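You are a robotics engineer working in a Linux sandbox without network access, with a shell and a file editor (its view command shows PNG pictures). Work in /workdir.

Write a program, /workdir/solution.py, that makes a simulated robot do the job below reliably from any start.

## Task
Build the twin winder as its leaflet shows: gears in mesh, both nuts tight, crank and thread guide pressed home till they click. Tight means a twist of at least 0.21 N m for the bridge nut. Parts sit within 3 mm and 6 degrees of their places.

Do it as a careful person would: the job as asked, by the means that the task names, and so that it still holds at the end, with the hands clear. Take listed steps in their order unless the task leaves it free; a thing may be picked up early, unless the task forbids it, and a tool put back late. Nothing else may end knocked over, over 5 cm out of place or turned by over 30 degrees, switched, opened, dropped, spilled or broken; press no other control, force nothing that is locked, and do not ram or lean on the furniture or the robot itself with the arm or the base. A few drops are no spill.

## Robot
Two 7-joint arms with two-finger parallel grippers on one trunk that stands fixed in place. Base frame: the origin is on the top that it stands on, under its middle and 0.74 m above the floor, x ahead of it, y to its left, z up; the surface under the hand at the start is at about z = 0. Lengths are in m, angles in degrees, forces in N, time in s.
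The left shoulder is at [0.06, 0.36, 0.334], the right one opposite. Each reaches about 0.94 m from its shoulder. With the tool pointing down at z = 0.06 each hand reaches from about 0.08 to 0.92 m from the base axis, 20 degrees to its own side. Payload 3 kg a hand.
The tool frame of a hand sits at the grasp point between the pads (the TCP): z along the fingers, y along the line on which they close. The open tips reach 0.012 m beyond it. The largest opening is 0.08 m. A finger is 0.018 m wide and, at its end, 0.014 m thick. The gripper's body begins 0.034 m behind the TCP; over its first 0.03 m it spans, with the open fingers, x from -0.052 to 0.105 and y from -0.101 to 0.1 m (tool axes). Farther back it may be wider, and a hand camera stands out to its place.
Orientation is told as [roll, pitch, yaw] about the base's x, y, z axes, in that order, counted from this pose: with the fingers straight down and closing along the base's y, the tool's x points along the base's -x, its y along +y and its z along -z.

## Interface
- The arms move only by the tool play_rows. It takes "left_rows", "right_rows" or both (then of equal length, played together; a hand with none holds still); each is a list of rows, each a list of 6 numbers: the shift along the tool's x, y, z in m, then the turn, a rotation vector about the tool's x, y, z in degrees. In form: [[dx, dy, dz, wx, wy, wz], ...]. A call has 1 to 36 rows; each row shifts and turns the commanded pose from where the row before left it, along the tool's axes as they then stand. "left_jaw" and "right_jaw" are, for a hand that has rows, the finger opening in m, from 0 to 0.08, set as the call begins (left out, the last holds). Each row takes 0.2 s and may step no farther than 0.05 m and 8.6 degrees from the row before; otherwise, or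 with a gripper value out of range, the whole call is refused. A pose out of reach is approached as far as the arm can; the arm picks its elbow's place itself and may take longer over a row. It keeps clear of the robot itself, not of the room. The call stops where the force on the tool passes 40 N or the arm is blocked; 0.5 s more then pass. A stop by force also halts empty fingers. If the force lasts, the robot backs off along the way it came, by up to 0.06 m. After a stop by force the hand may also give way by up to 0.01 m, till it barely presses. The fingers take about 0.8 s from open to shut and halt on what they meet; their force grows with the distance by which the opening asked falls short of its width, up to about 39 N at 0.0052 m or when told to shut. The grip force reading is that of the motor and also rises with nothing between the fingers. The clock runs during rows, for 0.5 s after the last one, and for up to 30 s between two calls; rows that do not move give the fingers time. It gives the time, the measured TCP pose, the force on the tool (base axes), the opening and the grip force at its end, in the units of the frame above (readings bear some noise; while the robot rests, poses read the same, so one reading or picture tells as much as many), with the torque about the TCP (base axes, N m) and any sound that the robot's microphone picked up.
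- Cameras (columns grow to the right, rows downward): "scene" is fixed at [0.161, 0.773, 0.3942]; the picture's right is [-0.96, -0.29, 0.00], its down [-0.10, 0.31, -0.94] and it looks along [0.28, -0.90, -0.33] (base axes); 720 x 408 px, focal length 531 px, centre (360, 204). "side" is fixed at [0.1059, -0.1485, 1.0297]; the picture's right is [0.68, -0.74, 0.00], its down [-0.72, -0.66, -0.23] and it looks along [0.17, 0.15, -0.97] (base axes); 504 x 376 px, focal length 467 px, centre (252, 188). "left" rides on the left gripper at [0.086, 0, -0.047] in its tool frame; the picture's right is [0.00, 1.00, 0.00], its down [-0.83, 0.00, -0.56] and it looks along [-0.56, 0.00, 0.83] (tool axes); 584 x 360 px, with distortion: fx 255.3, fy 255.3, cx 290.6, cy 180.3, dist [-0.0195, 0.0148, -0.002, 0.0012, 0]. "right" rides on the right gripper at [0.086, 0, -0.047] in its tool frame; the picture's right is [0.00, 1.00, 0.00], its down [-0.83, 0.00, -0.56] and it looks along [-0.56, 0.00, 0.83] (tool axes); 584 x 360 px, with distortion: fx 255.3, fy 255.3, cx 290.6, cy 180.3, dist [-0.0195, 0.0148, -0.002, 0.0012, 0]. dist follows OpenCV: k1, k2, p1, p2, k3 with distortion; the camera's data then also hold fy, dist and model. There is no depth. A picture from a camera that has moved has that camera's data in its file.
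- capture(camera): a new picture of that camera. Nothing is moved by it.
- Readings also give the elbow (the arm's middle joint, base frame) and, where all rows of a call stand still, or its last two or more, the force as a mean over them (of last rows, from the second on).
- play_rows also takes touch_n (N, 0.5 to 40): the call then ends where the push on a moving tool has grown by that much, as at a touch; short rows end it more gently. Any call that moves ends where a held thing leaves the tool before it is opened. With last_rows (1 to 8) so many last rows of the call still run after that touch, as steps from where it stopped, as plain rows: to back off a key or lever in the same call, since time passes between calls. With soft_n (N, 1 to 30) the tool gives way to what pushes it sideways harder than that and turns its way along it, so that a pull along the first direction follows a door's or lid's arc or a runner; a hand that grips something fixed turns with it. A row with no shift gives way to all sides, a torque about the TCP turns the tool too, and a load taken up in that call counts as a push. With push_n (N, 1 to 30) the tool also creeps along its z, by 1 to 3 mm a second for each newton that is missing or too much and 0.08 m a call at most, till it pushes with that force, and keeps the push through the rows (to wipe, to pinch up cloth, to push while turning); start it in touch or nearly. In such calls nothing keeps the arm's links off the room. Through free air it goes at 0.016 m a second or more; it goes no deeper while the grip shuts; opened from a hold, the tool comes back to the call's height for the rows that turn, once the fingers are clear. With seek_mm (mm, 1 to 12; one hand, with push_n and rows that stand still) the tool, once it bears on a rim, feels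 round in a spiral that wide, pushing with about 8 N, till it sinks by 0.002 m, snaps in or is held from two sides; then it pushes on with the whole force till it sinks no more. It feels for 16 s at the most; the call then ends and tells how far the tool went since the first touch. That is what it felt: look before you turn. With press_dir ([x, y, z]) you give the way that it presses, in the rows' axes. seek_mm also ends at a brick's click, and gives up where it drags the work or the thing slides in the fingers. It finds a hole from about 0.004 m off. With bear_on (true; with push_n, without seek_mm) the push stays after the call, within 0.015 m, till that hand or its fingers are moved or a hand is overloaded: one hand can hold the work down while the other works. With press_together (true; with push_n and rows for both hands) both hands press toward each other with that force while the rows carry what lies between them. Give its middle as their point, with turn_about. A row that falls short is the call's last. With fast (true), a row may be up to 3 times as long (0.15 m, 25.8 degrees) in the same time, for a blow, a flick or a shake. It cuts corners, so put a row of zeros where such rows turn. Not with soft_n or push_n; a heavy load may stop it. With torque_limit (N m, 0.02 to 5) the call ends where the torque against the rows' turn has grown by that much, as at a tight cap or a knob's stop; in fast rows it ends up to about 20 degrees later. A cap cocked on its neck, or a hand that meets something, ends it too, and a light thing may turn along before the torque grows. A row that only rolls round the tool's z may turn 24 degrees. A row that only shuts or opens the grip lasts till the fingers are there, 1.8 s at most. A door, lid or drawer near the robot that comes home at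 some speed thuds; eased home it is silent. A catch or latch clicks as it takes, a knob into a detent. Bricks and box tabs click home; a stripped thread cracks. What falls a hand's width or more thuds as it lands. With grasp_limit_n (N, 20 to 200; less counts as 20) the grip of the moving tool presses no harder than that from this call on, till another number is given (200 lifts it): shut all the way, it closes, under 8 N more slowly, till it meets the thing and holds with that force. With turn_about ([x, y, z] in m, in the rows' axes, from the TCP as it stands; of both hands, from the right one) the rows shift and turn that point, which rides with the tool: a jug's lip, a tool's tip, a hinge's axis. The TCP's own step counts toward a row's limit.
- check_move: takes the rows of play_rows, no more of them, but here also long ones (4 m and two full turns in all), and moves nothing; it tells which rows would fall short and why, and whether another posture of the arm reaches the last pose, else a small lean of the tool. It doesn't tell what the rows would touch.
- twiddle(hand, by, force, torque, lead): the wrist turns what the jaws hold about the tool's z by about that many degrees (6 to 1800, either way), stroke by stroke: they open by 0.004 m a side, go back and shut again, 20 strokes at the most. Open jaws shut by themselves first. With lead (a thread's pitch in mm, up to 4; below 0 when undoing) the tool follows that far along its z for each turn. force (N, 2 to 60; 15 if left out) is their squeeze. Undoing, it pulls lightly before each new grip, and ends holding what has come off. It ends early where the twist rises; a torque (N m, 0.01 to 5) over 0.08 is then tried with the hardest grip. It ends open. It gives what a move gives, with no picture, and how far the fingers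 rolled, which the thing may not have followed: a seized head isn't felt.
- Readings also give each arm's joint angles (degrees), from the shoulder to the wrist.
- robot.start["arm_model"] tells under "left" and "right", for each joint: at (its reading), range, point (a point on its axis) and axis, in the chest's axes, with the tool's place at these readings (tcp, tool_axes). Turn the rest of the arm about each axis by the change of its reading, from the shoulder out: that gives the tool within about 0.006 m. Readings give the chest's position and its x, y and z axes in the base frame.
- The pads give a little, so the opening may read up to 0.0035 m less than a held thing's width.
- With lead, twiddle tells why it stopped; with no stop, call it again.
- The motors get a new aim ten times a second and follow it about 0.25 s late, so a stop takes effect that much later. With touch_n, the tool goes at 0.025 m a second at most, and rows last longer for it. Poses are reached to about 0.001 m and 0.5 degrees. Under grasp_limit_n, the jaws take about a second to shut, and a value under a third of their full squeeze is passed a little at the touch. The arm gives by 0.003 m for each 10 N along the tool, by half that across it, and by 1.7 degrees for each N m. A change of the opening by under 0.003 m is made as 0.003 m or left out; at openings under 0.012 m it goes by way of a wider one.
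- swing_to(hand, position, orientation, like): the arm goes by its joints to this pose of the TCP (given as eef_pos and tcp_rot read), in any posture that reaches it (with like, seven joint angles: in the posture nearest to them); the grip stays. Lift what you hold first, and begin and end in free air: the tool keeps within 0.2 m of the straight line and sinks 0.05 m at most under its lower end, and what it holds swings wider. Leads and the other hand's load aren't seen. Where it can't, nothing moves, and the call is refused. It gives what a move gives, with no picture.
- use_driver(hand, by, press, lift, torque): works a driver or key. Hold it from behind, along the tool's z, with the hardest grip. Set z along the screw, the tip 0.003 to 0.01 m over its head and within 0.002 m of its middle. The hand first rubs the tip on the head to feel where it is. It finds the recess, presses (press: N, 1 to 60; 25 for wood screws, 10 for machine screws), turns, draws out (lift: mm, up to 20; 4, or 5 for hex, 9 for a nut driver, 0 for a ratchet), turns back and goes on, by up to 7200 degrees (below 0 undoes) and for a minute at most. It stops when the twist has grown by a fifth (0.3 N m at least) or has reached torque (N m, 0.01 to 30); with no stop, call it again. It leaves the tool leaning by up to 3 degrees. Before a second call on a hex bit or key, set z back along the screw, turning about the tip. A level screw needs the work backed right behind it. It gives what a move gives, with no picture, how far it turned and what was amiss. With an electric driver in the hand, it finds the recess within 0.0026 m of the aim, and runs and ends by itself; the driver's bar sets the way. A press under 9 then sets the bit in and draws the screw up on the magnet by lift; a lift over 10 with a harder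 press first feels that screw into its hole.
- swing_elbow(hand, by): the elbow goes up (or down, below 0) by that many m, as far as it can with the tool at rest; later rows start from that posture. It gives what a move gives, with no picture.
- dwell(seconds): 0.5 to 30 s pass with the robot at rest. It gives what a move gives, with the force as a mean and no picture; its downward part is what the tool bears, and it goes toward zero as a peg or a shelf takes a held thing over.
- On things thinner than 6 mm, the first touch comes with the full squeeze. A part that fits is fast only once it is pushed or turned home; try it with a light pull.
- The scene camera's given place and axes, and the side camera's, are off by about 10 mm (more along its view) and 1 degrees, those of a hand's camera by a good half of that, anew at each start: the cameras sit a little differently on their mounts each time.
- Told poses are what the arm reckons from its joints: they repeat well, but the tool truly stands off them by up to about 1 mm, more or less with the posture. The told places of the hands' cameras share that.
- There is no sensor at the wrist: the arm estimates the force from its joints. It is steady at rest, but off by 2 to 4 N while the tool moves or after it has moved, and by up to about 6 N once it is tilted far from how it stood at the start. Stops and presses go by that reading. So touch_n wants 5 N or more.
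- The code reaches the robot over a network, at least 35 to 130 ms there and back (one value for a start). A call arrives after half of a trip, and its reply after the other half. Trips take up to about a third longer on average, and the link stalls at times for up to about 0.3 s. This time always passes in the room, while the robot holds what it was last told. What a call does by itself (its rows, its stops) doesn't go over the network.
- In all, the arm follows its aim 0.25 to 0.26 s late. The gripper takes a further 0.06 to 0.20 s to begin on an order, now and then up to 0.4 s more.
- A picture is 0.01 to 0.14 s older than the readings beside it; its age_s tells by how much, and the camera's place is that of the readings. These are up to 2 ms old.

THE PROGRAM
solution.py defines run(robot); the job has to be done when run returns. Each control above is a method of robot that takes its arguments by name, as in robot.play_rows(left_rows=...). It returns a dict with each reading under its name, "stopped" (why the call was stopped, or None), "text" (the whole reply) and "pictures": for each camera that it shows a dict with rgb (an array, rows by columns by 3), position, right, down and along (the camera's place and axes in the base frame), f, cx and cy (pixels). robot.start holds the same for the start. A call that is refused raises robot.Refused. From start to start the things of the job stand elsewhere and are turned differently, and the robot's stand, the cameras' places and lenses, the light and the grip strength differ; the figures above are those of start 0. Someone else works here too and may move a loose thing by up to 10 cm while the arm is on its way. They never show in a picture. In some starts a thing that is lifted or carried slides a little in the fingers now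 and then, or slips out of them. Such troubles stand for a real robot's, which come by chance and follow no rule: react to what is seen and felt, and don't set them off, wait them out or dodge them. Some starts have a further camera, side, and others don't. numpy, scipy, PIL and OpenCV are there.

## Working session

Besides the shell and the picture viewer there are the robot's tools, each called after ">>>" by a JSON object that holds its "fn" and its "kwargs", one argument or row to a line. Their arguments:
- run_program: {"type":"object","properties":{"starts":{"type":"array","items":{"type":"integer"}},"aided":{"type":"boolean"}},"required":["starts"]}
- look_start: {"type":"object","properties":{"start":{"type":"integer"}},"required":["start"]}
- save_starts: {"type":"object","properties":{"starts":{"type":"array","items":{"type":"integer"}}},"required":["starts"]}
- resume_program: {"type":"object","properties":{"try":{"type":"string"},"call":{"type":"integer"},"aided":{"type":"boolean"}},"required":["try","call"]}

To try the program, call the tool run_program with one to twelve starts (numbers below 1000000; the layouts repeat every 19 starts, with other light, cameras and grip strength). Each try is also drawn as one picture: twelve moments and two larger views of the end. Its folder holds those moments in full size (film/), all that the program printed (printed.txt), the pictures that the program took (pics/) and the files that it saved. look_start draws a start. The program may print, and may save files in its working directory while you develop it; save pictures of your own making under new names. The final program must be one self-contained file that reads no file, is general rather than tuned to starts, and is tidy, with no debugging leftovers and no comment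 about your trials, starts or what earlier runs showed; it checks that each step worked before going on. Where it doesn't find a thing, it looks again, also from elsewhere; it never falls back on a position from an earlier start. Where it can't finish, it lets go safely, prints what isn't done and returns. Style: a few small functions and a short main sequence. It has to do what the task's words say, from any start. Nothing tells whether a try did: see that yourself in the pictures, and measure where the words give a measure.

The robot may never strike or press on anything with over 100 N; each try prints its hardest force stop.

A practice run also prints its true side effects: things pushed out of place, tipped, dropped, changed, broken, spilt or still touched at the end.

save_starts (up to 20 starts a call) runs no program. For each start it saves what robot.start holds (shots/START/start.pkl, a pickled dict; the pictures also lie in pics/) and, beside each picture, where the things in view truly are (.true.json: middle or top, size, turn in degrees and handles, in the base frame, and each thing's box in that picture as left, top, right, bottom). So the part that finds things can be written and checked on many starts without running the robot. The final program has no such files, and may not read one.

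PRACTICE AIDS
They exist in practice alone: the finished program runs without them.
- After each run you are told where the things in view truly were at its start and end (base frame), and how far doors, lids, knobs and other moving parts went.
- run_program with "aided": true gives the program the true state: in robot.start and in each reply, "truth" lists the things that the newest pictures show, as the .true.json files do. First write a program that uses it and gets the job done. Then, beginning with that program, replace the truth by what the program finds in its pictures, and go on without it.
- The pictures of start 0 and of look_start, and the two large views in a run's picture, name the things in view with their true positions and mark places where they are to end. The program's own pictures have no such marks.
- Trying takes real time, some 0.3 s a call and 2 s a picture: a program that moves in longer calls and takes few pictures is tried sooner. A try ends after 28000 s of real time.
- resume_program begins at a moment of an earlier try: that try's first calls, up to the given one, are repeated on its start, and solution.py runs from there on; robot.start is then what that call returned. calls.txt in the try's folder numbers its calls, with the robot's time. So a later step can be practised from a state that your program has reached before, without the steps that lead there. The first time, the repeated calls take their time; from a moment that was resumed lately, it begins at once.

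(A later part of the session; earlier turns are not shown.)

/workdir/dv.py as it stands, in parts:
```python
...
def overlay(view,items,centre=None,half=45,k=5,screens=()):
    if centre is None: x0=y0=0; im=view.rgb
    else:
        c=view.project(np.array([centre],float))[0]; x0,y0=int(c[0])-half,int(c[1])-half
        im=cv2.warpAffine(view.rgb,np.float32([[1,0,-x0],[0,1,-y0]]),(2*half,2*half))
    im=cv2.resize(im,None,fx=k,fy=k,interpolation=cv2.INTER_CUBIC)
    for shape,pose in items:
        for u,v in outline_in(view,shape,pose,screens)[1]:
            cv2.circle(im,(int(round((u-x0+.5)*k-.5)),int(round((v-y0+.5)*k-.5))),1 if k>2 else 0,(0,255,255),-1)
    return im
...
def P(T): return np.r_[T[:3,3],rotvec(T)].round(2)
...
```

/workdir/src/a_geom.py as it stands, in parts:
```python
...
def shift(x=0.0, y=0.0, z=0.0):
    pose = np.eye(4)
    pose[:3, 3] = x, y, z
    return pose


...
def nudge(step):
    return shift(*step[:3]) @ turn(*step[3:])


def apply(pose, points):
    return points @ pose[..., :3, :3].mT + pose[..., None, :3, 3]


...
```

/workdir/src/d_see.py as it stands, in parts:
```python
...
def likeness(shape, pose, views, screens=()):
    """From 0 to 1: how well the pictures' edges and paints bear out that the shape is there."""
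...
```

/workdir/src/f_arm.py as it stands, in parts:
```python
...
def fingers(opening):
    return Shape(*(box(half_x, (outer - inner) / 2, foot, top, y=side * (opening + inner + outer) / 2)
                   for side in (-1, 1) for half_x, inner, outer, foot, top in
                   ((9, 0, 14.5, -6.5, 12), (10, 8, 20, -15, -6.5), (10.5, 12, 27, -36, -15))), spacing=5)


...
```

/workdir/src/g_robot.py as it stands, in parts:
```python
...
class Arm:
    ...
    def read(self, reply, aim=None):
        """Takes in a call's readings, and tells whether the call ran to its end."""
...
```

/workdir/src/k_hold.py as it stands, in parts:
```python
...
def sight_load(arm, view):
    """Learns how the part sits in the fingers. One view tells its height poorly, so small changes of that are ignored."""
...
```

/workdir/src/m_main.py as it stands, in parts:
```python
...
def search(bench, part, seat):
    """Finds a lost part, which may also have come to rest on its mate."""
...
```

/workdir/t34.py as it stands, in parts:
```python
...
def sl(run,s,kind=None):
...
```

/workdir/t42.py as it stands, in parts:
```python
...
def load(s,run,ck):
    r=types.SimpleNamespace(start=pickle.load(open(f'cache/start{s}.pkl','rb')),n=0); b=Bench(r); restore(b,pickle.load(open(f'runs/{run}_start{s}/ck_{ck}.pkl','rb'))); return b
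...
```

```bash
cd /workdir && export OMP_NUM_THREADS=1 OPENBLAS_NUM_THREADS=1 && cat > t46.py <<'E'
from t34 import *
import types,dv
dv.keep=lambda *a:0; dv.log=lambda *a:0
def new(arm, view):
    def slid(x, _=None):
        return arm.tool @ nudge(x) @ arm.in_hand

    def settled(sink, swing):
        start = np.r_[-sink * arm.tool[2, :3], 0, swing, 0]
        x = start + fit(shape, [view], lambda x, _: slid(start + x), [3, 3, 3, 1, 3, 3], [6, 4, 3, 2, 2])
        if abs(x[2]) < 1.8:
            x = fit(shape, [view], slid, [3, 3, 0.1, 0.5, 2, 3], [3, 2, 2], start=x)
        return likeness(shape, slid(x), [view]) - 0.05 * (sink > 0) - 0.005 * abs(swing), x
    shape = arm.load.shape
    R=[settled(*s) for s in ((0,0),(3,0),(6,0),(0,-4),(0,4))]
    print('   ',[(round(float(s),2),x[[0,2,4]].round(1).tolist()) for s,x in R])
    _, found = max(R, key=first)
    arm.in_hand = nudge(found) @ arm.in_hand
ims=[]
for run,s in [('034',s) for s in (42,41,36,39,40,43,44,45,46,47,49)]+[('026',s) for s in (27,37,19,26,28,29,31,32,33,34)]:
    A=sl(run,s,'guide'); A=[d for d in A if d['tool'][2,3]<110]
    d=A[0]; v=copy.copy(d['view'])
    arm=types.SimpleNamespace(tool=d['tool'],in_hand=d['in_hand']@shift(z=.3),load=types.SimpleNamespace(shape=d['shape']))
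    print(s,end=''); new(arm,v)
    pose=d['tool']@arm.in_hand
    v.rgb=(255*np.clip(v.rgb/150,0,1)**.6).astype(np.uint8)
    ims.append(overlay(v,[(d['shape'],pose)],apply(pose,np.array([[0,0,22.]]))[0],60,3)[:,80:-80])
cv2.imwrite('v/a.png',np.vstack([np.hstack(ims[i:i+7]) for i in (0,7,14)])[...,::-1])
E
python3 t46.py
```

```text
42    [(0.57, [-1.2, -0.0, -0.9]), (0.39, [-0.9, 2.8, -0.0]), (0.38, [-1.8, 6.2, -1.0]), (0.55, [-1.2, -0.0, -0.8]), (0.55, [-1.2, -0.0, -0.8])]
41    [(0.47, [-1.3, -0.0, 0.4]), (0.28, [0.1, 3.0, -1.1]), (0.15, [1.0, 6.6, 0.1]), (0.46, [-1.3, -0.0, 0.4]), (0.46, [-1.3, -0.0, 0.3])]
36    [(0.41, [-0.5, -0.0, -0.1]), (0.39, [-0.3, 3.7, -1.2]), (0.22, [0.1, 6.5, -0.2]), (0.39, [-0.5, -0.0, -0.2]), (0.39, [-0.5, -0.0, -0.2])]
39    [(0.51, [1.0, 0.0, -0.2]), (0.29, [-0.5, 2.3, -0.6]), (0.24, [-0.4, 5.1, 0.6]), (0.48, [1.0, 0.0, -0.1]), (0.49, [1.0, 0.0, -0.2])]
40    [(0.6, [-0.3, -0.0, 0.9]), (0.46, [0.4, 3.0, -0.9]), (0.33, [0.3, 6.0, 0.2]), (0.54, [-0.6, -0.0, 0.2]), (0.58, [-0.3, -0.0, 1.0])]
43    [(0.53, [-1.7, -0.0, 0.4]), (0.28, [-0.3, 2.9, -0.8]), (0.19, [0.0, 6.7, -0.6]), (0.51, [-1.6, -0.0, 0.4]), (0.51, [-1.6, -0.0, 0.4])]
44    [(0.32, [0.0, -0.0, 0.1]), (0.17, [2.1, 3.3, 0.1]), (0.13, [3.2, 5.1, 0.7]), (0.31, [0.0, -0.0, 0.0]), (0.31, [0.1, -0.0, 0.0])]
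45    [(0.44, [-0.0, 0.0, -1.1]), (0.25, [0.1, 4.0, -0.2]), (0.25, [-0.3, 6.5, -0.2]), (0.43, [-0.0, 0.0, -1.1]), (0.42, [-0.0, 0.0, -1.1])]
46    [(0.71, [0.8, 0.0, -1.0]), (0.48, [-0.1, 2.5, 0.5]), (0.48, [-0.9, 5.5, 0.2]), (0.68, [0.8, 0.0, -1.1]), (0.69, [0.8, 0.0, -1.0])]
47    [(0.36, [0.8, 0.0, -0.8]), (0.32, [-1.1, 4.0, -1.8]), (0.32, [-1.3, 5.7, -0.2]), (0.34, [0.8, 0.0, -0.8]), (0.34, [0.8, 0.0, -0.8])]
49    [(0.35, [0.6, 0.0, -0.6]), (0.34, [-0.9, 3.8, -1.7]), (0.37, [-1.2, 5.4, -0.2]), (0.33, [0.6, 0.0, -0.6]), (0.33, [0.6, 0.0, -0.6])]
27    [(0.45, [-0.7, -0.0, 0.1]), (0.24, [-0.2, 3.3, -0.7]), (0.18, [-0.5, 6.5, 0.1]), (0.44, [-0.7, -0.0, 0.1]), (0.42, [-0.6, -0.0, 0.2])]
37    [(0.48, [-0.4, -0.0, 1.0]), (0.23, [-0.3, 3.9, -1.5]), (0.21, [1.1, 6.2, 0.2]), (0.45, [-0.4, -0.0, 0.8]), (0.45, [-0.3, -0.0, 0.9])]
19    [(0.27, [0.3, 0.0, -0.5]), (0.24, [0.9, 3.4, -0.6]), (0.24, [-0.9, 5.9, -0.5]), (0.23, [-0.2, 0.0, -0.3]), (0.24, [0.3, -0.0, -0.1])]
26    [(0.71, [-0.7, -0.0, -0.1]), (0.47, [-0.5, 3.8, -2.1]), (0.41, [0.2, 7.6, -1.3]), (0.69, [-0.7, -0.0, -0.2]), (0.68, [-0.7, -0.0, -0.1])]
28    [(0.45, [1.5, 0.0, -0.3]), (0.43, [-0.9, 2.4, -1.2]), (0.27, [0.1, 6.3, -0.1]), (0.43, [1.5, 0.0, -0.1]), (0.42, [1.5, 0.0, -0.1])]
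29    [(0.47, [2.0, 0.0, -0.5]), (0.49, [-1.0, 2.6, -0.3]), (0.26, [0.0, 5.6, -0.7]), (0.3, [-2.3, -0.0, -0.3]), (0.44, [1.9, 0.0, 0.0])]
31    [(0.36, [-1.0, -0.0, 0.5]), (0.37, [-0.5, 3.6, -2.3]), (0.24, [0.4, 7.8, -0.7]), (0.34, [-1.0, -0.0, 0.4]), (0.34, [-1.0, -0.0, 0.5])]
32    [(0.43, [0.3, 0.0, -1.2]), (0.4, [-0.2, 4.2, -1.3]), (0.39, [-1.3, 5.2, -0.4]), (0.41, [0.3, 0.0, -1.2]), (0.41, [0.3, 0.0, -1.1])]
33    [(0.29, [0.3, -0.0, -0.2]), (0.38, [-0.4, 4.5, -0.7]), (0.19, [-0.3, 6.7, -0.9]), (0.27, [0.3, -0.0, -0.3]), (0.27, [0.2, -0.0, -0.3])]
34    [(0.62, [-0.2, 0.0, 0.0]), (0.46, [0.2, 3.6, -0.1]), (0.36, [0.3, 5.9, -0.1]), (0.6, [-0.2, 0.0, 0.1]), (0.6, [-0.2, -0.0, 0.1])]
```

View /workdir/v/a.png

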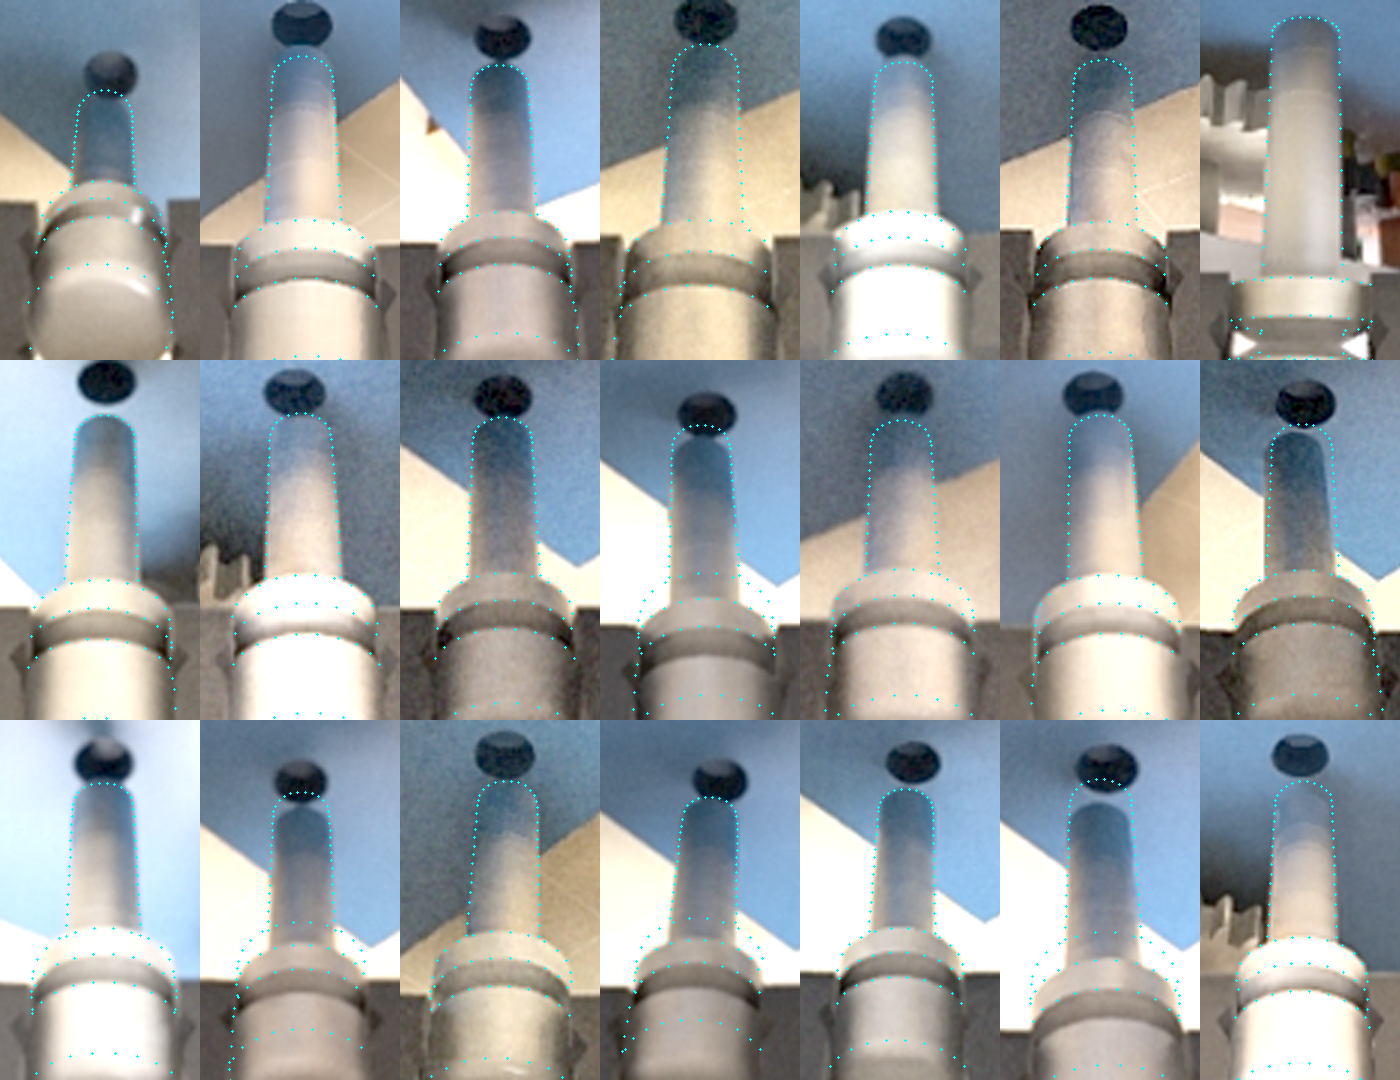

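```bash
cd /workdir && export OMP_NUM_THREADS=1 OPENBLAS_NUM_THREADS=1 && cat > t47.py <<'E'
from t34 import *
ims=[]
for run,s in [('034',s) for s in (41,43,47,49)]+[('026',s) for s in (27,37,28,19)]:
    A=sl(run,s,'guide'); A=[d for d in A if d['tool'][2,3]<110]
    d=A[0]; v=copy.copy(d['view']); v.screens=[]
    a=[a for a in pickle.load(open(f'cache/survey{s}.pkl','rb'))['arms'] if a['side']==d['side']][0]
    print(s,d['side'],v.lens[0,0],P(a['mount_error']),d['gap'])
    v.rgb=(255*np.clip(v.rgb/200,0,1)**.6).astype(np.uint8)
    ims.append(overlay(v,[(fingers(round(d['gap'])),d['tool'])],d['tool'][:3,3],88,2)[60:-60])
cv2.imwrite('v/a.png',cv2.resize(np.vstack([np.hstack(ims[i:i+2]) for i in (0,2,4,6)])[...,::-1],None,fx=1.6,fy=1.6))
E
sed -i 's/1 if k>2 else 0/1 if k>1 else 0/' dv.py; python3 t47.py
```

```text
41 left 255.3 [ 1.44  1.47  3.26 -0.21  0.13  0.12] 16.7
43 left 255.3 [ 3.64 -3.2  -4.8  -0.56 -0.05  0.03] 17.3
47 right 255.3 [-2.31 -0.19 -1.69  0.19 -0.05 -0.1 ] 17.1
49 right 255.3 [-3.93 -0.37  0.11 -0.9  -0.01 -0.16] 16.8
27 left 255.3 [ 1.06  3.4   4.5  -0.34  0.34 -0.26] 16.8
37 left 255.3 [-0.43  1.91  6.86 -0.67  0.03  0.29] 16.8
28 right 255.3 [-0.74  4.63 -7.41  0.01 -0.52  0.01] 16.6
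19 right 255.3 [-2.46  3.77  2.83 -0.41 -0.25 -0.16] 16.6
```

View /workdir/v/a.png

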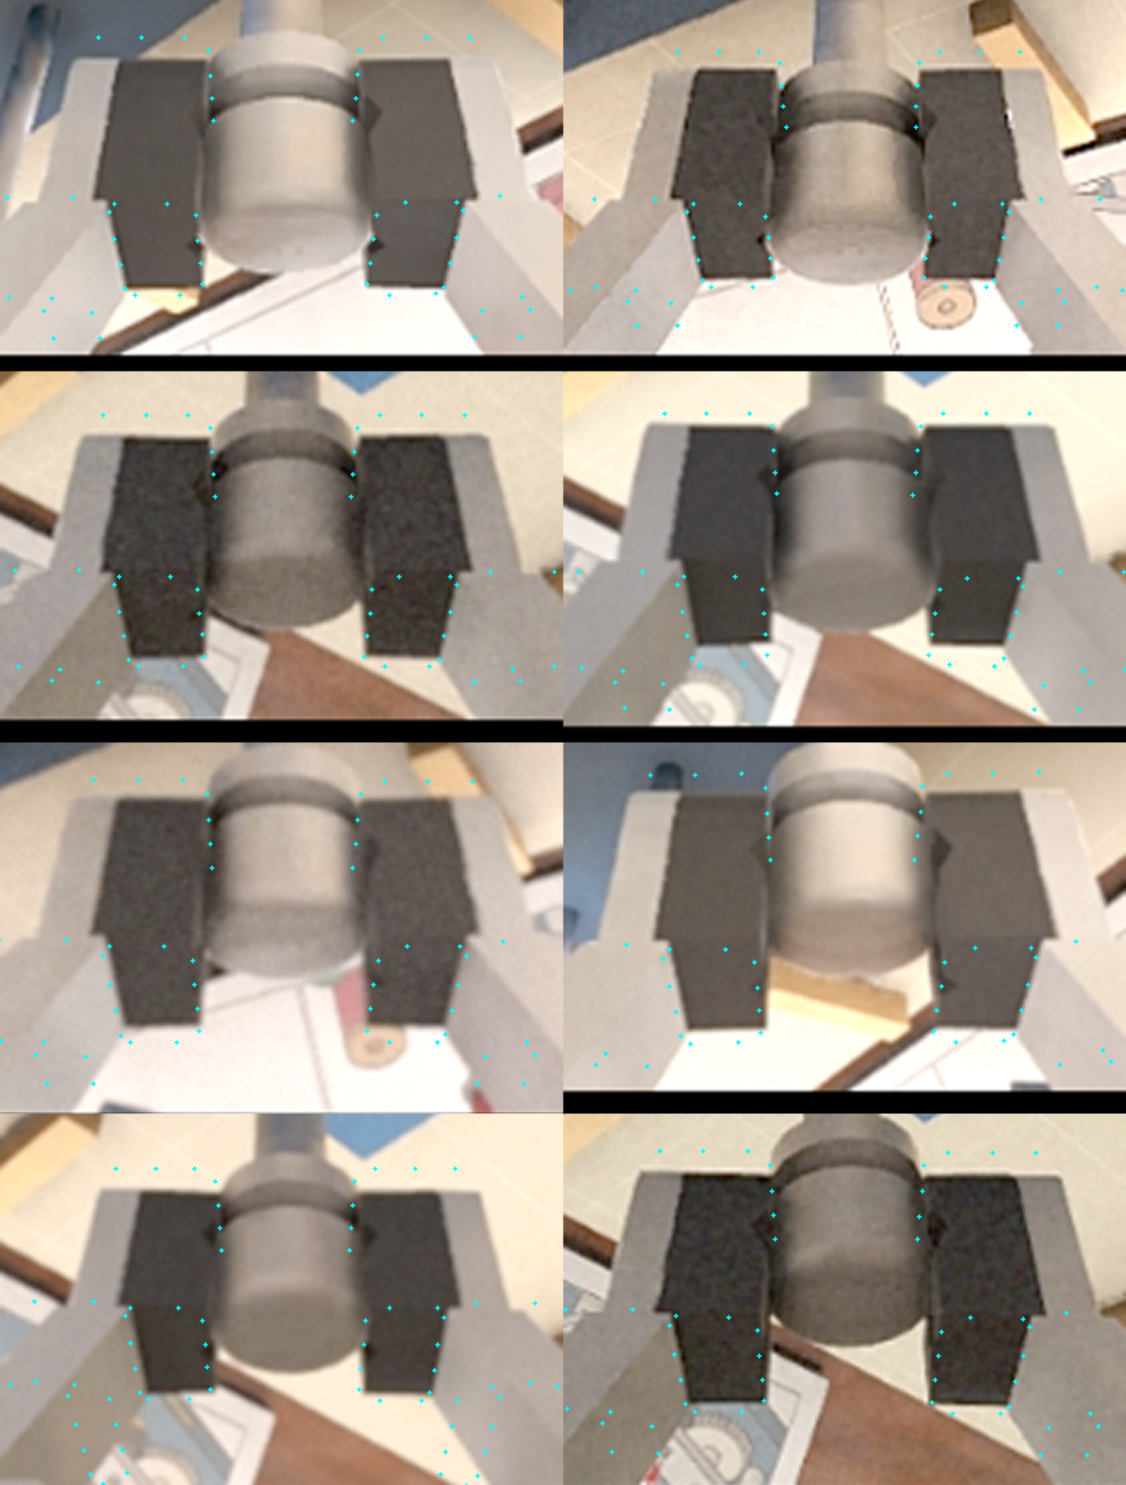

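```bash
cd /workdir && export OMP_NUM_THREADS=1 OPENBLAS_NUM_THREADS=1 && sed -i 's/\[3, 3, 3, 1, 3, 3\], \[6, 4, 3, 2, 2\]/[3, 3, 3 if sink else 0.3, 1, 8, 3], [4, 3, 2, 2]/; s/\[3, 3, 0.1, 0.5, 2, 3\], \[3, 2, 2\]/[3, 3, 0.1, 0.5, 8, 3], [2, 2]/' t46.py && python3 t46.py
```

```text
42    [(0.7, [-1.1, -0.0, -3.0]), (0.42, [-1.3, 2.8, 0.4]), (0.4, [-1.4, 6.1, -2.7]), (0.68, [-1.1, -0.0, -3.1]), (0.46, [-1.2, -0.0, 2.2])]
41    [(0.52, [-1.1, -0.0, 3.5]), (0.28, [0.4, 2.7, -1.3]), (0.16, [0.5, 5.7, 2.7]), (0.48, [-1.2, -0.0, 2.5]), (0.5, [-1.1, -0.0, 3.5])]
36    [(0.41, [-0.5, -0.0, -0.2]), (0.39, [0.0, 3.5, -3.5]), (0.25, [-0.2, 6.2, -3.3]), (0.39, [-0.5, -0.0, -0.2]), (0.39, [-0.5, -0.0, -0.2])]
39    [(0.51, [1.0, 0.0, -0.3]), (0.26, [0.2, 2.5, -1.9]), (0.19, [0.1, 6.1, -0.7]), (0.45, [0.8, 0.0, -3.4]), (0.48, [1.1, 0.0, 2.0])]
40    [(0.65, [-0.3, -0.0, 3.0]), (0.47, [0.7, 2.7, -1.1]), (0.33, [0.3, 5.8, 2.7]), (0.54, [-0.7, -0.0, -4.5]), (0.63, [-0.3, -0.0, 2.9])]
43    [(0.53, [-1.6, -0.0, 0.7]), (0.26, [0.2, 2.4, -1.7]), (0.2, [0.3, 6.4, -2.1]), (0.52, [-1.8, -0.0, -0.9]), (0.48, [-1.5, -0.0, 3.4])]
44    [(0.32, [0.0, -0.0, 0.1]), (0.17, [2.2, 3.3, -0.1]), (0.14, [2.6, 5.2, 2.0]), (0.31, [-0.1, -0.0, -0.8]), (0.3, [0.6, 0.0, 4.0])]
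45    [(0.44, [0.0, 0.0, -1.4]), (0.21, [0.3, 3.7, -1.6]), (0.26, [-0.1, 6.5, 0.2]), (0.43, [0.0, 0.0, -1.4]), (0.32, [0.1, -0.0, 1.8])]
46    [(0.72, [0.9, 0.0, -1.4]), (0.41, [-0.2, 3.1, 0.1]), (0.5, [-0.9, 5.7, 0.1]), (0.69, [0.9, 0.0, -1.4]), (0.61, [0.6, -0.0, 1.8])]
47    [(0.41, [0.9, 0.0, -1.2]), (0.35, [-0.2, 3.7, -2.9]), (0.32, [-1.3, 5.7, -0.2]), (0.42, [0.9, 0.0, -2.1]), (0.39, [0.9, 0.0, -1.2])]
49    [(0.35, [0.6, 0.0, -0.8]), (0.35, [-0.5, 3.4, -2.8]), (0.32, [-1.1, 5.7, 0.3]), (0.34, [0.6, 0.0, -0.8]), (0.33, [0.6, 0.0, -0.8])]
27    [(0.47, [-0.7, -0.0, 2.2]), (0.24, [-0.1, 3.3, -1.1]), (0.18, [-0.1, 5.8, 1.8]), (0.44, [-0.7, -0.0, -1.1]), (0.45, [-0.7, -0.0, 2.2])]
37    [(0.5, [-0.5, -0.0, 2.1]), (0.23, [0.4, 3.5, -2.0]), (0.16, [0.7, 5.8, 1.1]), (0.48, [-0.4, -0.0, 2.0]), (0.48, [-0.5, -0.0, 2.1])]
19    [(0.28, [0.3, 0.0, -2.5]), (0.23, [1.0, 3.3, -0.7]), (0.22, [-0.8, 5.8, 0.3]), (0.26, [0.0, -0.0, -2.2]), (0.23, [0.2, -0.0, 2.5])]
26    [(0.71, [-0.7, -0.0, -0.2]), (0.48, [-0.1, 3.5, -2.5]), (0.36, [0.2, 6.8, -0.8]), (0.69, [-0.7, -0.0, -0.2]), (0.69, [-0.6, -0.0, -0.2])]
28    [(0.48, [1.6, 0.0, -2.2]), (0.45, [-0.6, 2.2, -2.2]), (0.27, [-0.1, 6.5, 0.0]), (0.49, [1.7, 0.0, -4.5]), (0.4, [1.5, 0.0, 2.4])]
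29    [(0.26, [-0.4, -0.0, 0.7]), (0.49, [-1.0, 2.5, -0.3]), (0.26, [0.2, 5.5, -1.1]), (0.29, [-0.9, -0.0, -3.3]), (0.33, [1.8, 0.0, 1.5])]
31    [(0.36, [-1.0, -0.0, 0.6]), (0.37, [-0.1, 3.3, -2.9]), (0.21, [0.2, 7.4, -0.9]), (0.34, [-1.0, -0.0, 0.4]), (0.34, [-1.0, -0.0, 0.7])]
32    [(0.44, [0.4, 0.0, -1.5]), (0.43, [0.2, 3.9, -3.1]), (0.4, [-1.3, 5.2, -0.9]), (0.41, [0.4, 0.0, -1.5]), (0.41, [0.3, 0.0, -1.5])]
33    [(0.41, [0.7, 0.0, -3.2]), (0.43, [-0.0, 4.3, -3.7]), (0.18, [0.0, 6.5, -0.8]), (0.39, [0.7, 0.0, -3.2]), (0.27, [0.3, -0.0, -0.5])]
34    [(0.62, [-0.4, 0.0, 1.6]), (0.46, [0.1, 3.6, -0.6]), (0.37, [0.2, 6.0, -0.7]), (0.67, [-0.3, -0.0, -3.2]), (0.6, [-0.4, 0.0, 1.6])]
```

View /workdir/v/a.png

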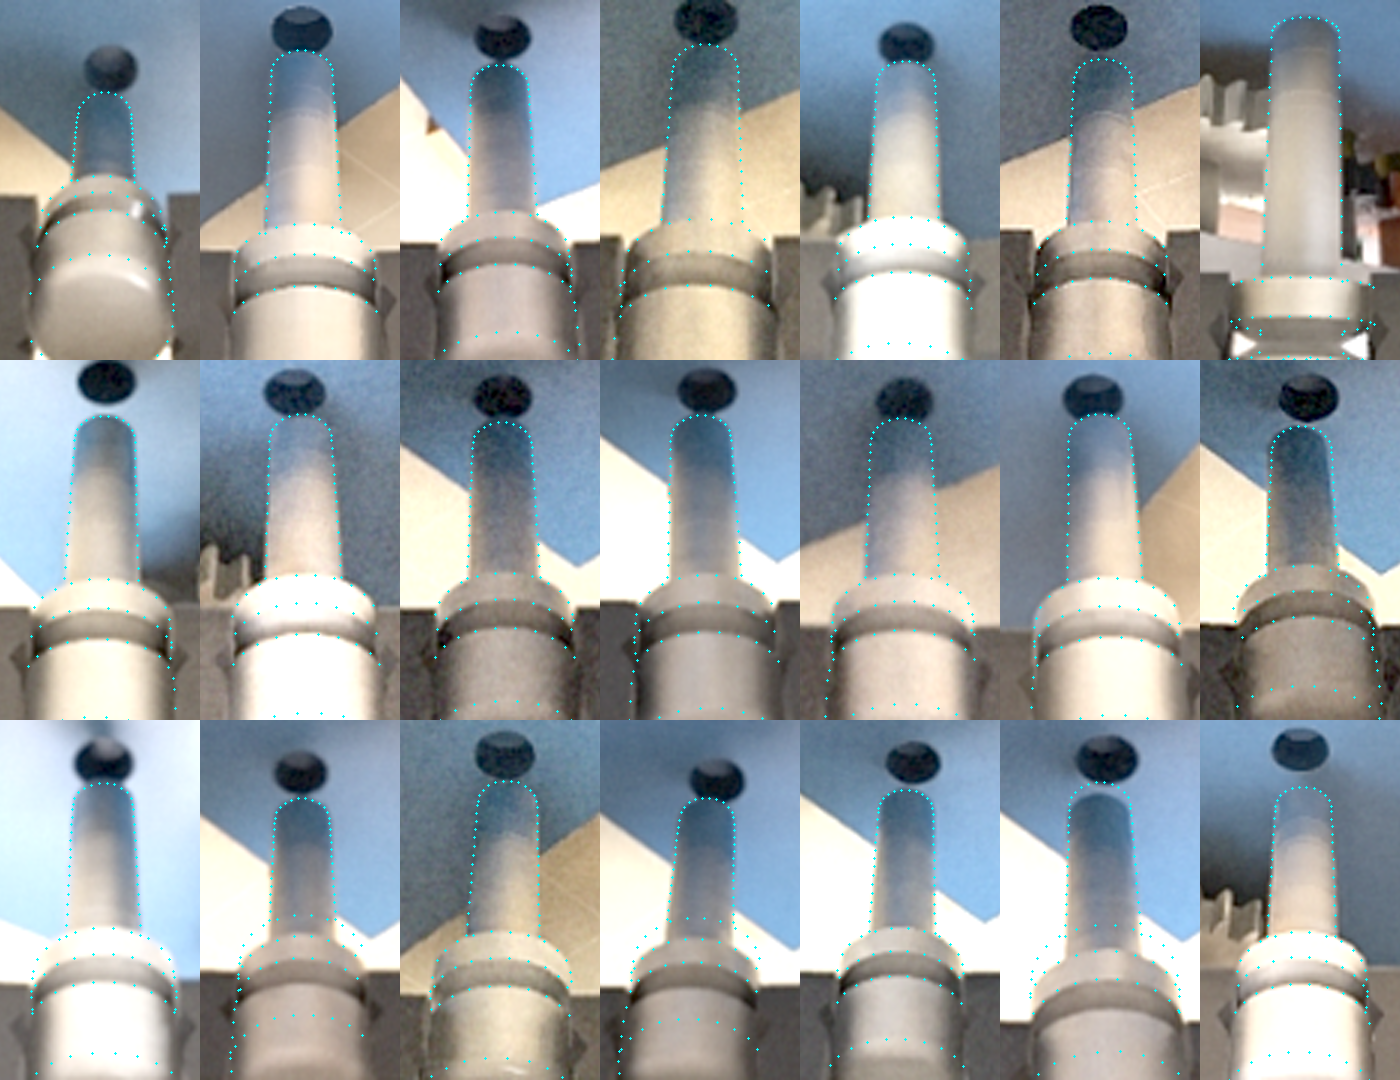

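```bash
cd /workdir && python3 - <<'E'
import re,glob,numpy as np
V=lambda l:np.array(re.search(r'\[([^\]]*)\]',l)[1].split(),float)
E=dict(bush=10,gear=14,spacer=51,bar=42,nut=11,guide=9,crank=9,reel=41,bobbin=16)
for f in sorted(glob.glob('runs/026*/log.txt')+glob.glob('runs/034*/log.txt')):
    if '026_start24' in f or '026_start30' in f: continue
    L=list(open(f)); 
    for i,l in enumerate(L):
        if l.startswith('plan'): kind=l[5:l.index('[')].split()[-1]; k=0
        if l.startswith('  hand'):
            k+=1; hs=[]
            for m in L[i+1:]:
                if m.startswith(('  hand','plan')): break
                if m.startswith('  height'): hs.append(float(m.split()[1]))
            if abs(V(l)[2])>1 or hs and (hs[0]>E[kind]+1.2 or hs[-1]<-1.6): print(f[5:-8],L[i-2].split()[0],kind,k,V(l).round(1),l.split()[-1],hs)
E
```

```text
026_start19 #572 bobbin 2 [-1.3 -0.1  2.   0.  -0.2 -0. ] 0.49 [-0.1]
026_start28 #411 guide 2 [-0.8  0.3  2.  -0.3 -0.2 -0. ] 0.48 [3.4, 3.3]
026_start29 #397 guide 2 [-1.   0.1  3.2 -0.1 -0.2 -0. ] 0.42 [1.0]
026_start31 #390 reel 2 [ 1.3  0.1  0.   0.1 -2.   0. ] 0.28 [44.7]
026_start31 #394 reel 3 [ 0.   0.1 -0.   0.1  0.5  0.1] 0.54 [44.7]
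026_start31 #398 reel 4 [0.2 0.2 0.  0.1 0.3 0.1] 0.43 [43.9]
026_start32 #101 bush 1 [ 0.1 -0.   0.  -0.  -0.   0. ] 0.67 [6.4, 1.1, -1.7]
026_start32 #434 guide 2 [-0.4 -0.1  3.7 -0.1 -0.4 -0. ] 0.45 [-2.6]
026_start32 #496 reel 1 [ 1.  -0.2  3.3  0.   0.3  0. ] 0.42 [-3.2]
026_start33 #489 guide 2 [-0.2 -0.3  3.6  0.4 -0.3  0. ] 0.43 [-2.0]
026_start34 #250 spacer 1 [ 1.4 -0.3  0.   0.  -0.2  0. ] 0.43 [54.3]
026_start34 #254 spacer 2 [ 0.2  0.   0.  -0.  -0.2  0. ] 0.43 [53.9]
026_start34 #559 bobbin 1 [-0.6  0.2  2.7 -0.   0.3 -0. ] 0.58 [0.3]
026_start34 #593 crank 2 [-0.3  0.5  1.9  0.  -0.7 -0.8] 0.43 [0.6]
034_start35 #203 gear 1 [-0.   0.4  2.4  0.   0.7  0.1] 0.59 [-0.2]
034_start35 #233 gear 1 [-0.   0.3  5.3  0.  -0.6  0.6] 0.55 [-0.4]
034_start36 #470 reel 2 [ 1.   0.1 -2.1 -0.1  0.2  0.3] 0.39 [35.5, 19.1]
034_start40 #415 reel 1 [ 1.9  0.7 -1.9 -0.1 -0.8 -0. ] 0.44 [43.9]
034_start40 #419 reel 2 [ 0.6 -0.3  0.  -0.  -0.2 -0. ] 0.55 [44.0]
034_start40 #445 reel 1 [ 1.6  0.1 -1.9 -0.  -0.7 -0. ] 0.55 [20.1, 3.1]
034_start42 #147 bush 1 [-0.9  0.6  3.1  0.  -0.9 -0. ] 0.81 [4.9, -1.4]
034_start44 #454 reel 2 [ 0.2 -0.2  0.  -0.  -0.8 -0. ] 0.38 [43.3]
034_start44 #458 reel 3 [ 0.8 -0.4  0.   0.  -0.   0. ] 0.37 [43.6]
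034_start47 #393 guide 2 [ 0.1 -0.   3.8  0.2 -0.2  0. ] 0.41 [-1.3]
```

```bash
cd /workdir && export OMP_NUM_THREADS=1 OPENBLAS_NUM_THREADS=1 && cat > t48.py <<'E'
from t34 import *
import types,dv
dv.keep=lambda *a:0; dv.log=lambda *a:0
def new(arm, view, swing):
    def slid(x):
        return arm.tool @ nudge(x) @ arm.in_hand
    def settled(sink):
        start = np.r_[-sink * arm.tool[2, :3], 0, 0, 0]
        spread = [3, 3, 3, 1, 3, 3] if sink else [3, 3, 0.1, 0.5, swing, 3]
        x = start + fit(shape, [view], lambda x, _: slid(start + x), spread, [6, 4, 3, 2, 2, 2])
        return likeness(shape, slid(x), [view]) - 0.06 * (sink > 0), x
    shape = arm.load.shape
    R=list(map(settled,(0,3,6))); arm.in_hand = nudge(max(R,key=first)[1]) @ arm.in_hand
    return np.array([r[0] for r in R]),max(R,key=first)[1]
N=0
for run,s in [('034',s) for s in (35,42,41,36,39,40,43,44,45,46,47,49)]+[('026',s) for s in (27,37,19,26,28,29,31,32,33,34)]:
    T=open(f'runs/{run}_start{s}/log.txt').read(); g=0
    for d in sl(run,s):
        if d['kind']=='guide':
            g+=1
            if g>2: continue
        mk=lambda:types.SimpleNamespace(tool=d['tool'],in_hand=d['in_hand'],load=types.SimpleNamespace(shape=d['shape']))
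        a,b=mk(),mk(); sight_load(a,d['view']); sc,x=new(b,d['view'],8 if d['kind']=='guide' else 2); N+=1
        ends=np.array([[0,0,0],[0,0,d['shape'].high.max(0)[2]]]); foot=ends[[apply(d['tool']@d['in_hand'],ends)[:,2].argmin()]]
        e=(apply(b.in_hand,foot)-apply(a.in_hand,foot))[0]
        if norm(e)>0.6:
            seg=T.split(f"#{d['n']} capture")[1].split('capture')[0]
            print(s,d['n'],d['kind'],'new-old',e.round(1),'x',x[[0,2,4]].round(1),sc,re.findall(r'height (\S+)',seg))
print(N)
E
python3 t48.py
```

```text
35 126 bush new-old [-1.6 -0.1  0. ] x [-1.3 -0.  -0.2] [0.58 0.4  0.38] ['0.4']
42 399 guide new-old [0.8 0.5 0.4] x [0.8 0.  2. ] [0.52 0.25 0.18] []
42 416 guide new-old [2.3 0.  0.6] x [-1.6 -0.   2.1] [0.49 0.39 0.37] ['9.3']
41 360 guide new-old [-1.4 -0.1  2.4] x [-0.7  2.4  0.7] [0.41 0.43 0.32] []
41 377 guide new-old [ 0.1 -0.   1.7] x [-1.5 -0.   3.7] [0.48 0.27 0.16] ['8.6']
41 635 crank new-old [ 0.9  0.  -0.4] x [ 0.2 -0.  -0.1] [0.59 0.35 0.27] []
36 470 green reel new-old [-1.1  0.2  2. ] x [-0.8 -0.   1.1] [0.29 0.22 0.14] ['35.5', '19.1']
40 392 guide new-old [ 1.9 -0.1 -0.1] x [-0.8 -0.   3.1] [0.65 0.45 0.37] ['8.8']
40 415 red reel new-old [-1.2 -0.   1.9] x [-0.2 -0.   0.6] [0.36 0.33 0.18] ['43.9']
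40 445 green reel new-old [-1.2  0.1  1.9] x [-0.5 -0.   0.6] [0.51 0.31 0.18] ['20.1', '3.1']
40 523 crank new-old [0.6 0.1 0.1] x [ 0.9  0.  -0. ] [0.33 0.15 0.15] ['10.2']
43 548 crank new-old [ 0.4  0.6 -0.1] x [-0.3 -0.   0.8] [0.28 0.06 0.03] []
44 458 red reel new-old [-0.8  0.1  5.5] x [-1.   5.5  1.4] [0.37 0.36 0.38] ['43.6']
44 504 red bobbin new-old [ 0.3 -0.7 -0. ] x [-1.2 -0.  -0.4] [0.39 0.3  0.25] ['-0.4']
45 271 bar new-old [ 0.6  0.  -0. ] x [ 0.6  0.  -0.2] [0.77 0.31 0.28] ['0.6']
45 378 guide new-old [-1.1 -0.  -0.6] x [-0.6 -0.   1.9] [0.29 0.25 0.15] []
47 415 red reel new-old [ 0.7 -0.1  0. ] x [-0.   0.   0.1] [0.35 0.26 0.24] ['0.9']
49 233 bush new-old [-2.  -0.2  1.9] x [-1.5  1.9 -0.4] [0.64 0.65 0.35] ['0.2']
27 449 guide new-old [ 2.1 -0.1 -0. ] x [-1.1 -0.   2.4] [0.46 0.23 0.19] ['9.0']
37 675 red reel new-old [ 1.2 -0.1  0. ] x [ 0.9 -0.   0.3] [0.35 0.21 0.22] ['9.6', '2.0', '-0.3']
19 442 guide new-old [1.5 0.  0.8] x [-0.2 -0.   2.2] [0.42 0.28 0.21] []
19 459 guide new-old [-0.7  0.1 -0. ] x [-0.  -0.  -1.2] [0.26 0.26 0.16] ['0.8']
19 588 crank new-old [ 0.5 -0.7 -0.1] x [-1.4 -0.   0.1] [0.57 0.32 0.32] []
26 669 crank new-old [-0.8 -0.6 -0. ] x [ 0.6  0.  -0.8] [0.5  0.49 0.27] ['1.4']
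28 272 spacer new-old [-1.2 -0.1 -0. ] x [-0.7 -0.   0.4] [0.4  0.24 0.22] ['51.3']
28 411 guide new-old [-1.9  0.1 -0.1] x [ 1.3  0.  -2.5] [0.49 0.43 0.26] ['3.4', '3.3']
28 511 green reel new-old [-0.4  0.   4.9] x [-0.3  4.9 -0.3] [0.36 0.23 0.37] ['29.9', '5.5', '-0.2']
29 473 green bobbin new-old [ 2.9 -0.4  3.2] x [ 1.5  3.2 -0.2] [0.38 0.38 0.3 ] ['0.5']
31 102 bush new-old [-2.5 -0.3  1.8] x [-0.7  1.8 -1.5] [0.7  0.71 0.37] ['0.2']
31 340 guide new-old [ 1.3 -0.3  2.1] x [-0.7  2.9  1.5] [0.42 0.42 0.34] []
31 402 red reel new-old [-1.2  0.1  0. ] x [-0.7 -0.   0.4] [0.41 0.25 0.24] ['25.6', '22.5', '18.2']
32 456 red reel new-old [-0.4  0.6 -0. ] x [ 0.5 -0.   0.1] [0.59 0.31 0.17] []
32 473 red reel new-old [-1.3  0.   0.2] x [ 0.  -0.   0.6] [0.33 0.2  0.18] ['-0.2']
32 496 green reel new-old [-0.7  0.1 -3.3] x [-0.1 -0.   0.8] [0.46 0.36 0.23] ['-3.2']
33 473 guide new-old [ 1.2 -0.1  1.1] x [ 0.4 -0.   3.7] [0.67 0.33 0.13] []
33 489 guide new-old [-0.7 -0.1 -0. ] x [ 0.2  0.  -3.1] [0.47 0.37 0.22] ['-2.0']
34 404 guide new-old [-0.1  0.2 -0.7] x [ 0.4  0.  -0.9] [0.62 0.4  0.21] []
34 422 guide new-old [ 1.3  0.1 -0. ] x [-0.8 -0.   1.7] [0.63 0.45 0.29] ['-0.4']
34 593 crank new-old [ 2.  -0.5 -1.8] x [1.4 0.  0.4] [0.36 0.36 0.36] ['0.6']
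539
```

```bash
cd /workdir && ls && wc -l src/*.py && cat mk && cat ed.py && cat s_dev.py
```

```text
__pycache__
cache
cal004.pkl
colours.pkl
data.py
dev0.py
dv.py
ed.py
fake.py
harness.py
hs
ins
k_seat_old.py
lg
lgs
meas.py
mk
nutlib.py
pics
pl
runs
s_dev.py
s_test1.py
s_test2.py
s_test3.py
shots
sm
smoke.py
solution.py
src
src_old1
src_old2
src_old3
src_old4
src_old5
start0
t1.py
t10.py
t11.py
t12.py
t13.py
t14.py
t15.py
t16.py
t17.py
t18.py
t19.py
t2.py
t20.py
t21.py
t22.py
t23.py
t24.py
t25.py
t26.py
t27.py
t28.py
t29.py
t2b.py
t3.py
t30.py
t31.py
t32.py
t33.py
t34.py
t35.py
t36.py
t37.py
t38.py
t39.py
t4.py
t40.py
t41.py
t42.py
t43.py
t44.py
t45.py
t46.py
t47.py
t48.py
t5.py
t6.py
t7.py
t8.py
t9.py
tries
v
   61 src/a_geom.py
  134 src/b_shape.py
   96 src/c_kit.py
  206 src/d_see.py
  141 src/f_arm.py
   94 src/g_robot.py
  119 src/h_bench.py
  173 src/i_survey.py
  250 src/j_plan.py
  142 src/k_hold.py
  133 src/l_seat.py
   87 src/m_main.py
 1636 total
#!/usr/bin/env python3
"builds the self-contained solution from src"
import glob,re,sys
s=''.join(open(f).read() for f in sorted(glob.glob('/workdir/src/*.py')))
out=[]
for l in s.split('\n'):
    if re.match(r'\s*(log|shot|keep|checkpoint)\(|\s*best=\(cost',l): continue
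    out.append(re.sub(r'; (log\(|missing\[0\]\.score).*','',l))
s='\n'.join(out).replace('def __init__(self, kind, place=None)','def __init__(self, kind, place)')
compile(s,'solution','exec')
assert not re.search(r'(?<![.\w])(log|shot|keep|checkpoint|P)\(',s)
open(sys.argv[1] if len(sys.argv)>1 else '/workdir/solution.py','w').write(s)
print(len(out),'lines; over 120 columns:',sum(len(l)>120 for l in out))
def sub(f,a,b):
    import glob
    if '.' not in f: f=glob.glob(f'/workdir/src/{f}_*.py')[0]
    s=open(f).read(); assert s.count(a)==1,(f,s.count(a),a); open(f,'w').write(s.replace(a,b,1))
def span(f,a,b,new):
    "replace from a up to (not including) b"
    import glob
    if '.' not in f: f=glob.glob(f'/workdir/src/{f}_*.py')[0]
    s=open(f).read(); assert s.count(a)==1,(f,s.count(a),a); i=s.index(a); j=s.index(b,i+1) if b else len(s); open(f,'w').write(s[:i]+new+s[j:])
import sys
sys.path.insert(0,'/workdir')
from harness import *
def run(robot):
    bench=begin(robot)
    try:
        for part in bench.parts:
            if not part.fitted: install(bench, part)
        print("The winder is built.")
    except (Setback, robot.Refused) as trouble:
        print(f"Stopped: {trouble}.")
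    with contextlib.suppress(Setback, robot.Refused):
        recover(bench)
        for arm in bench.arms: bench.park(arm)
```

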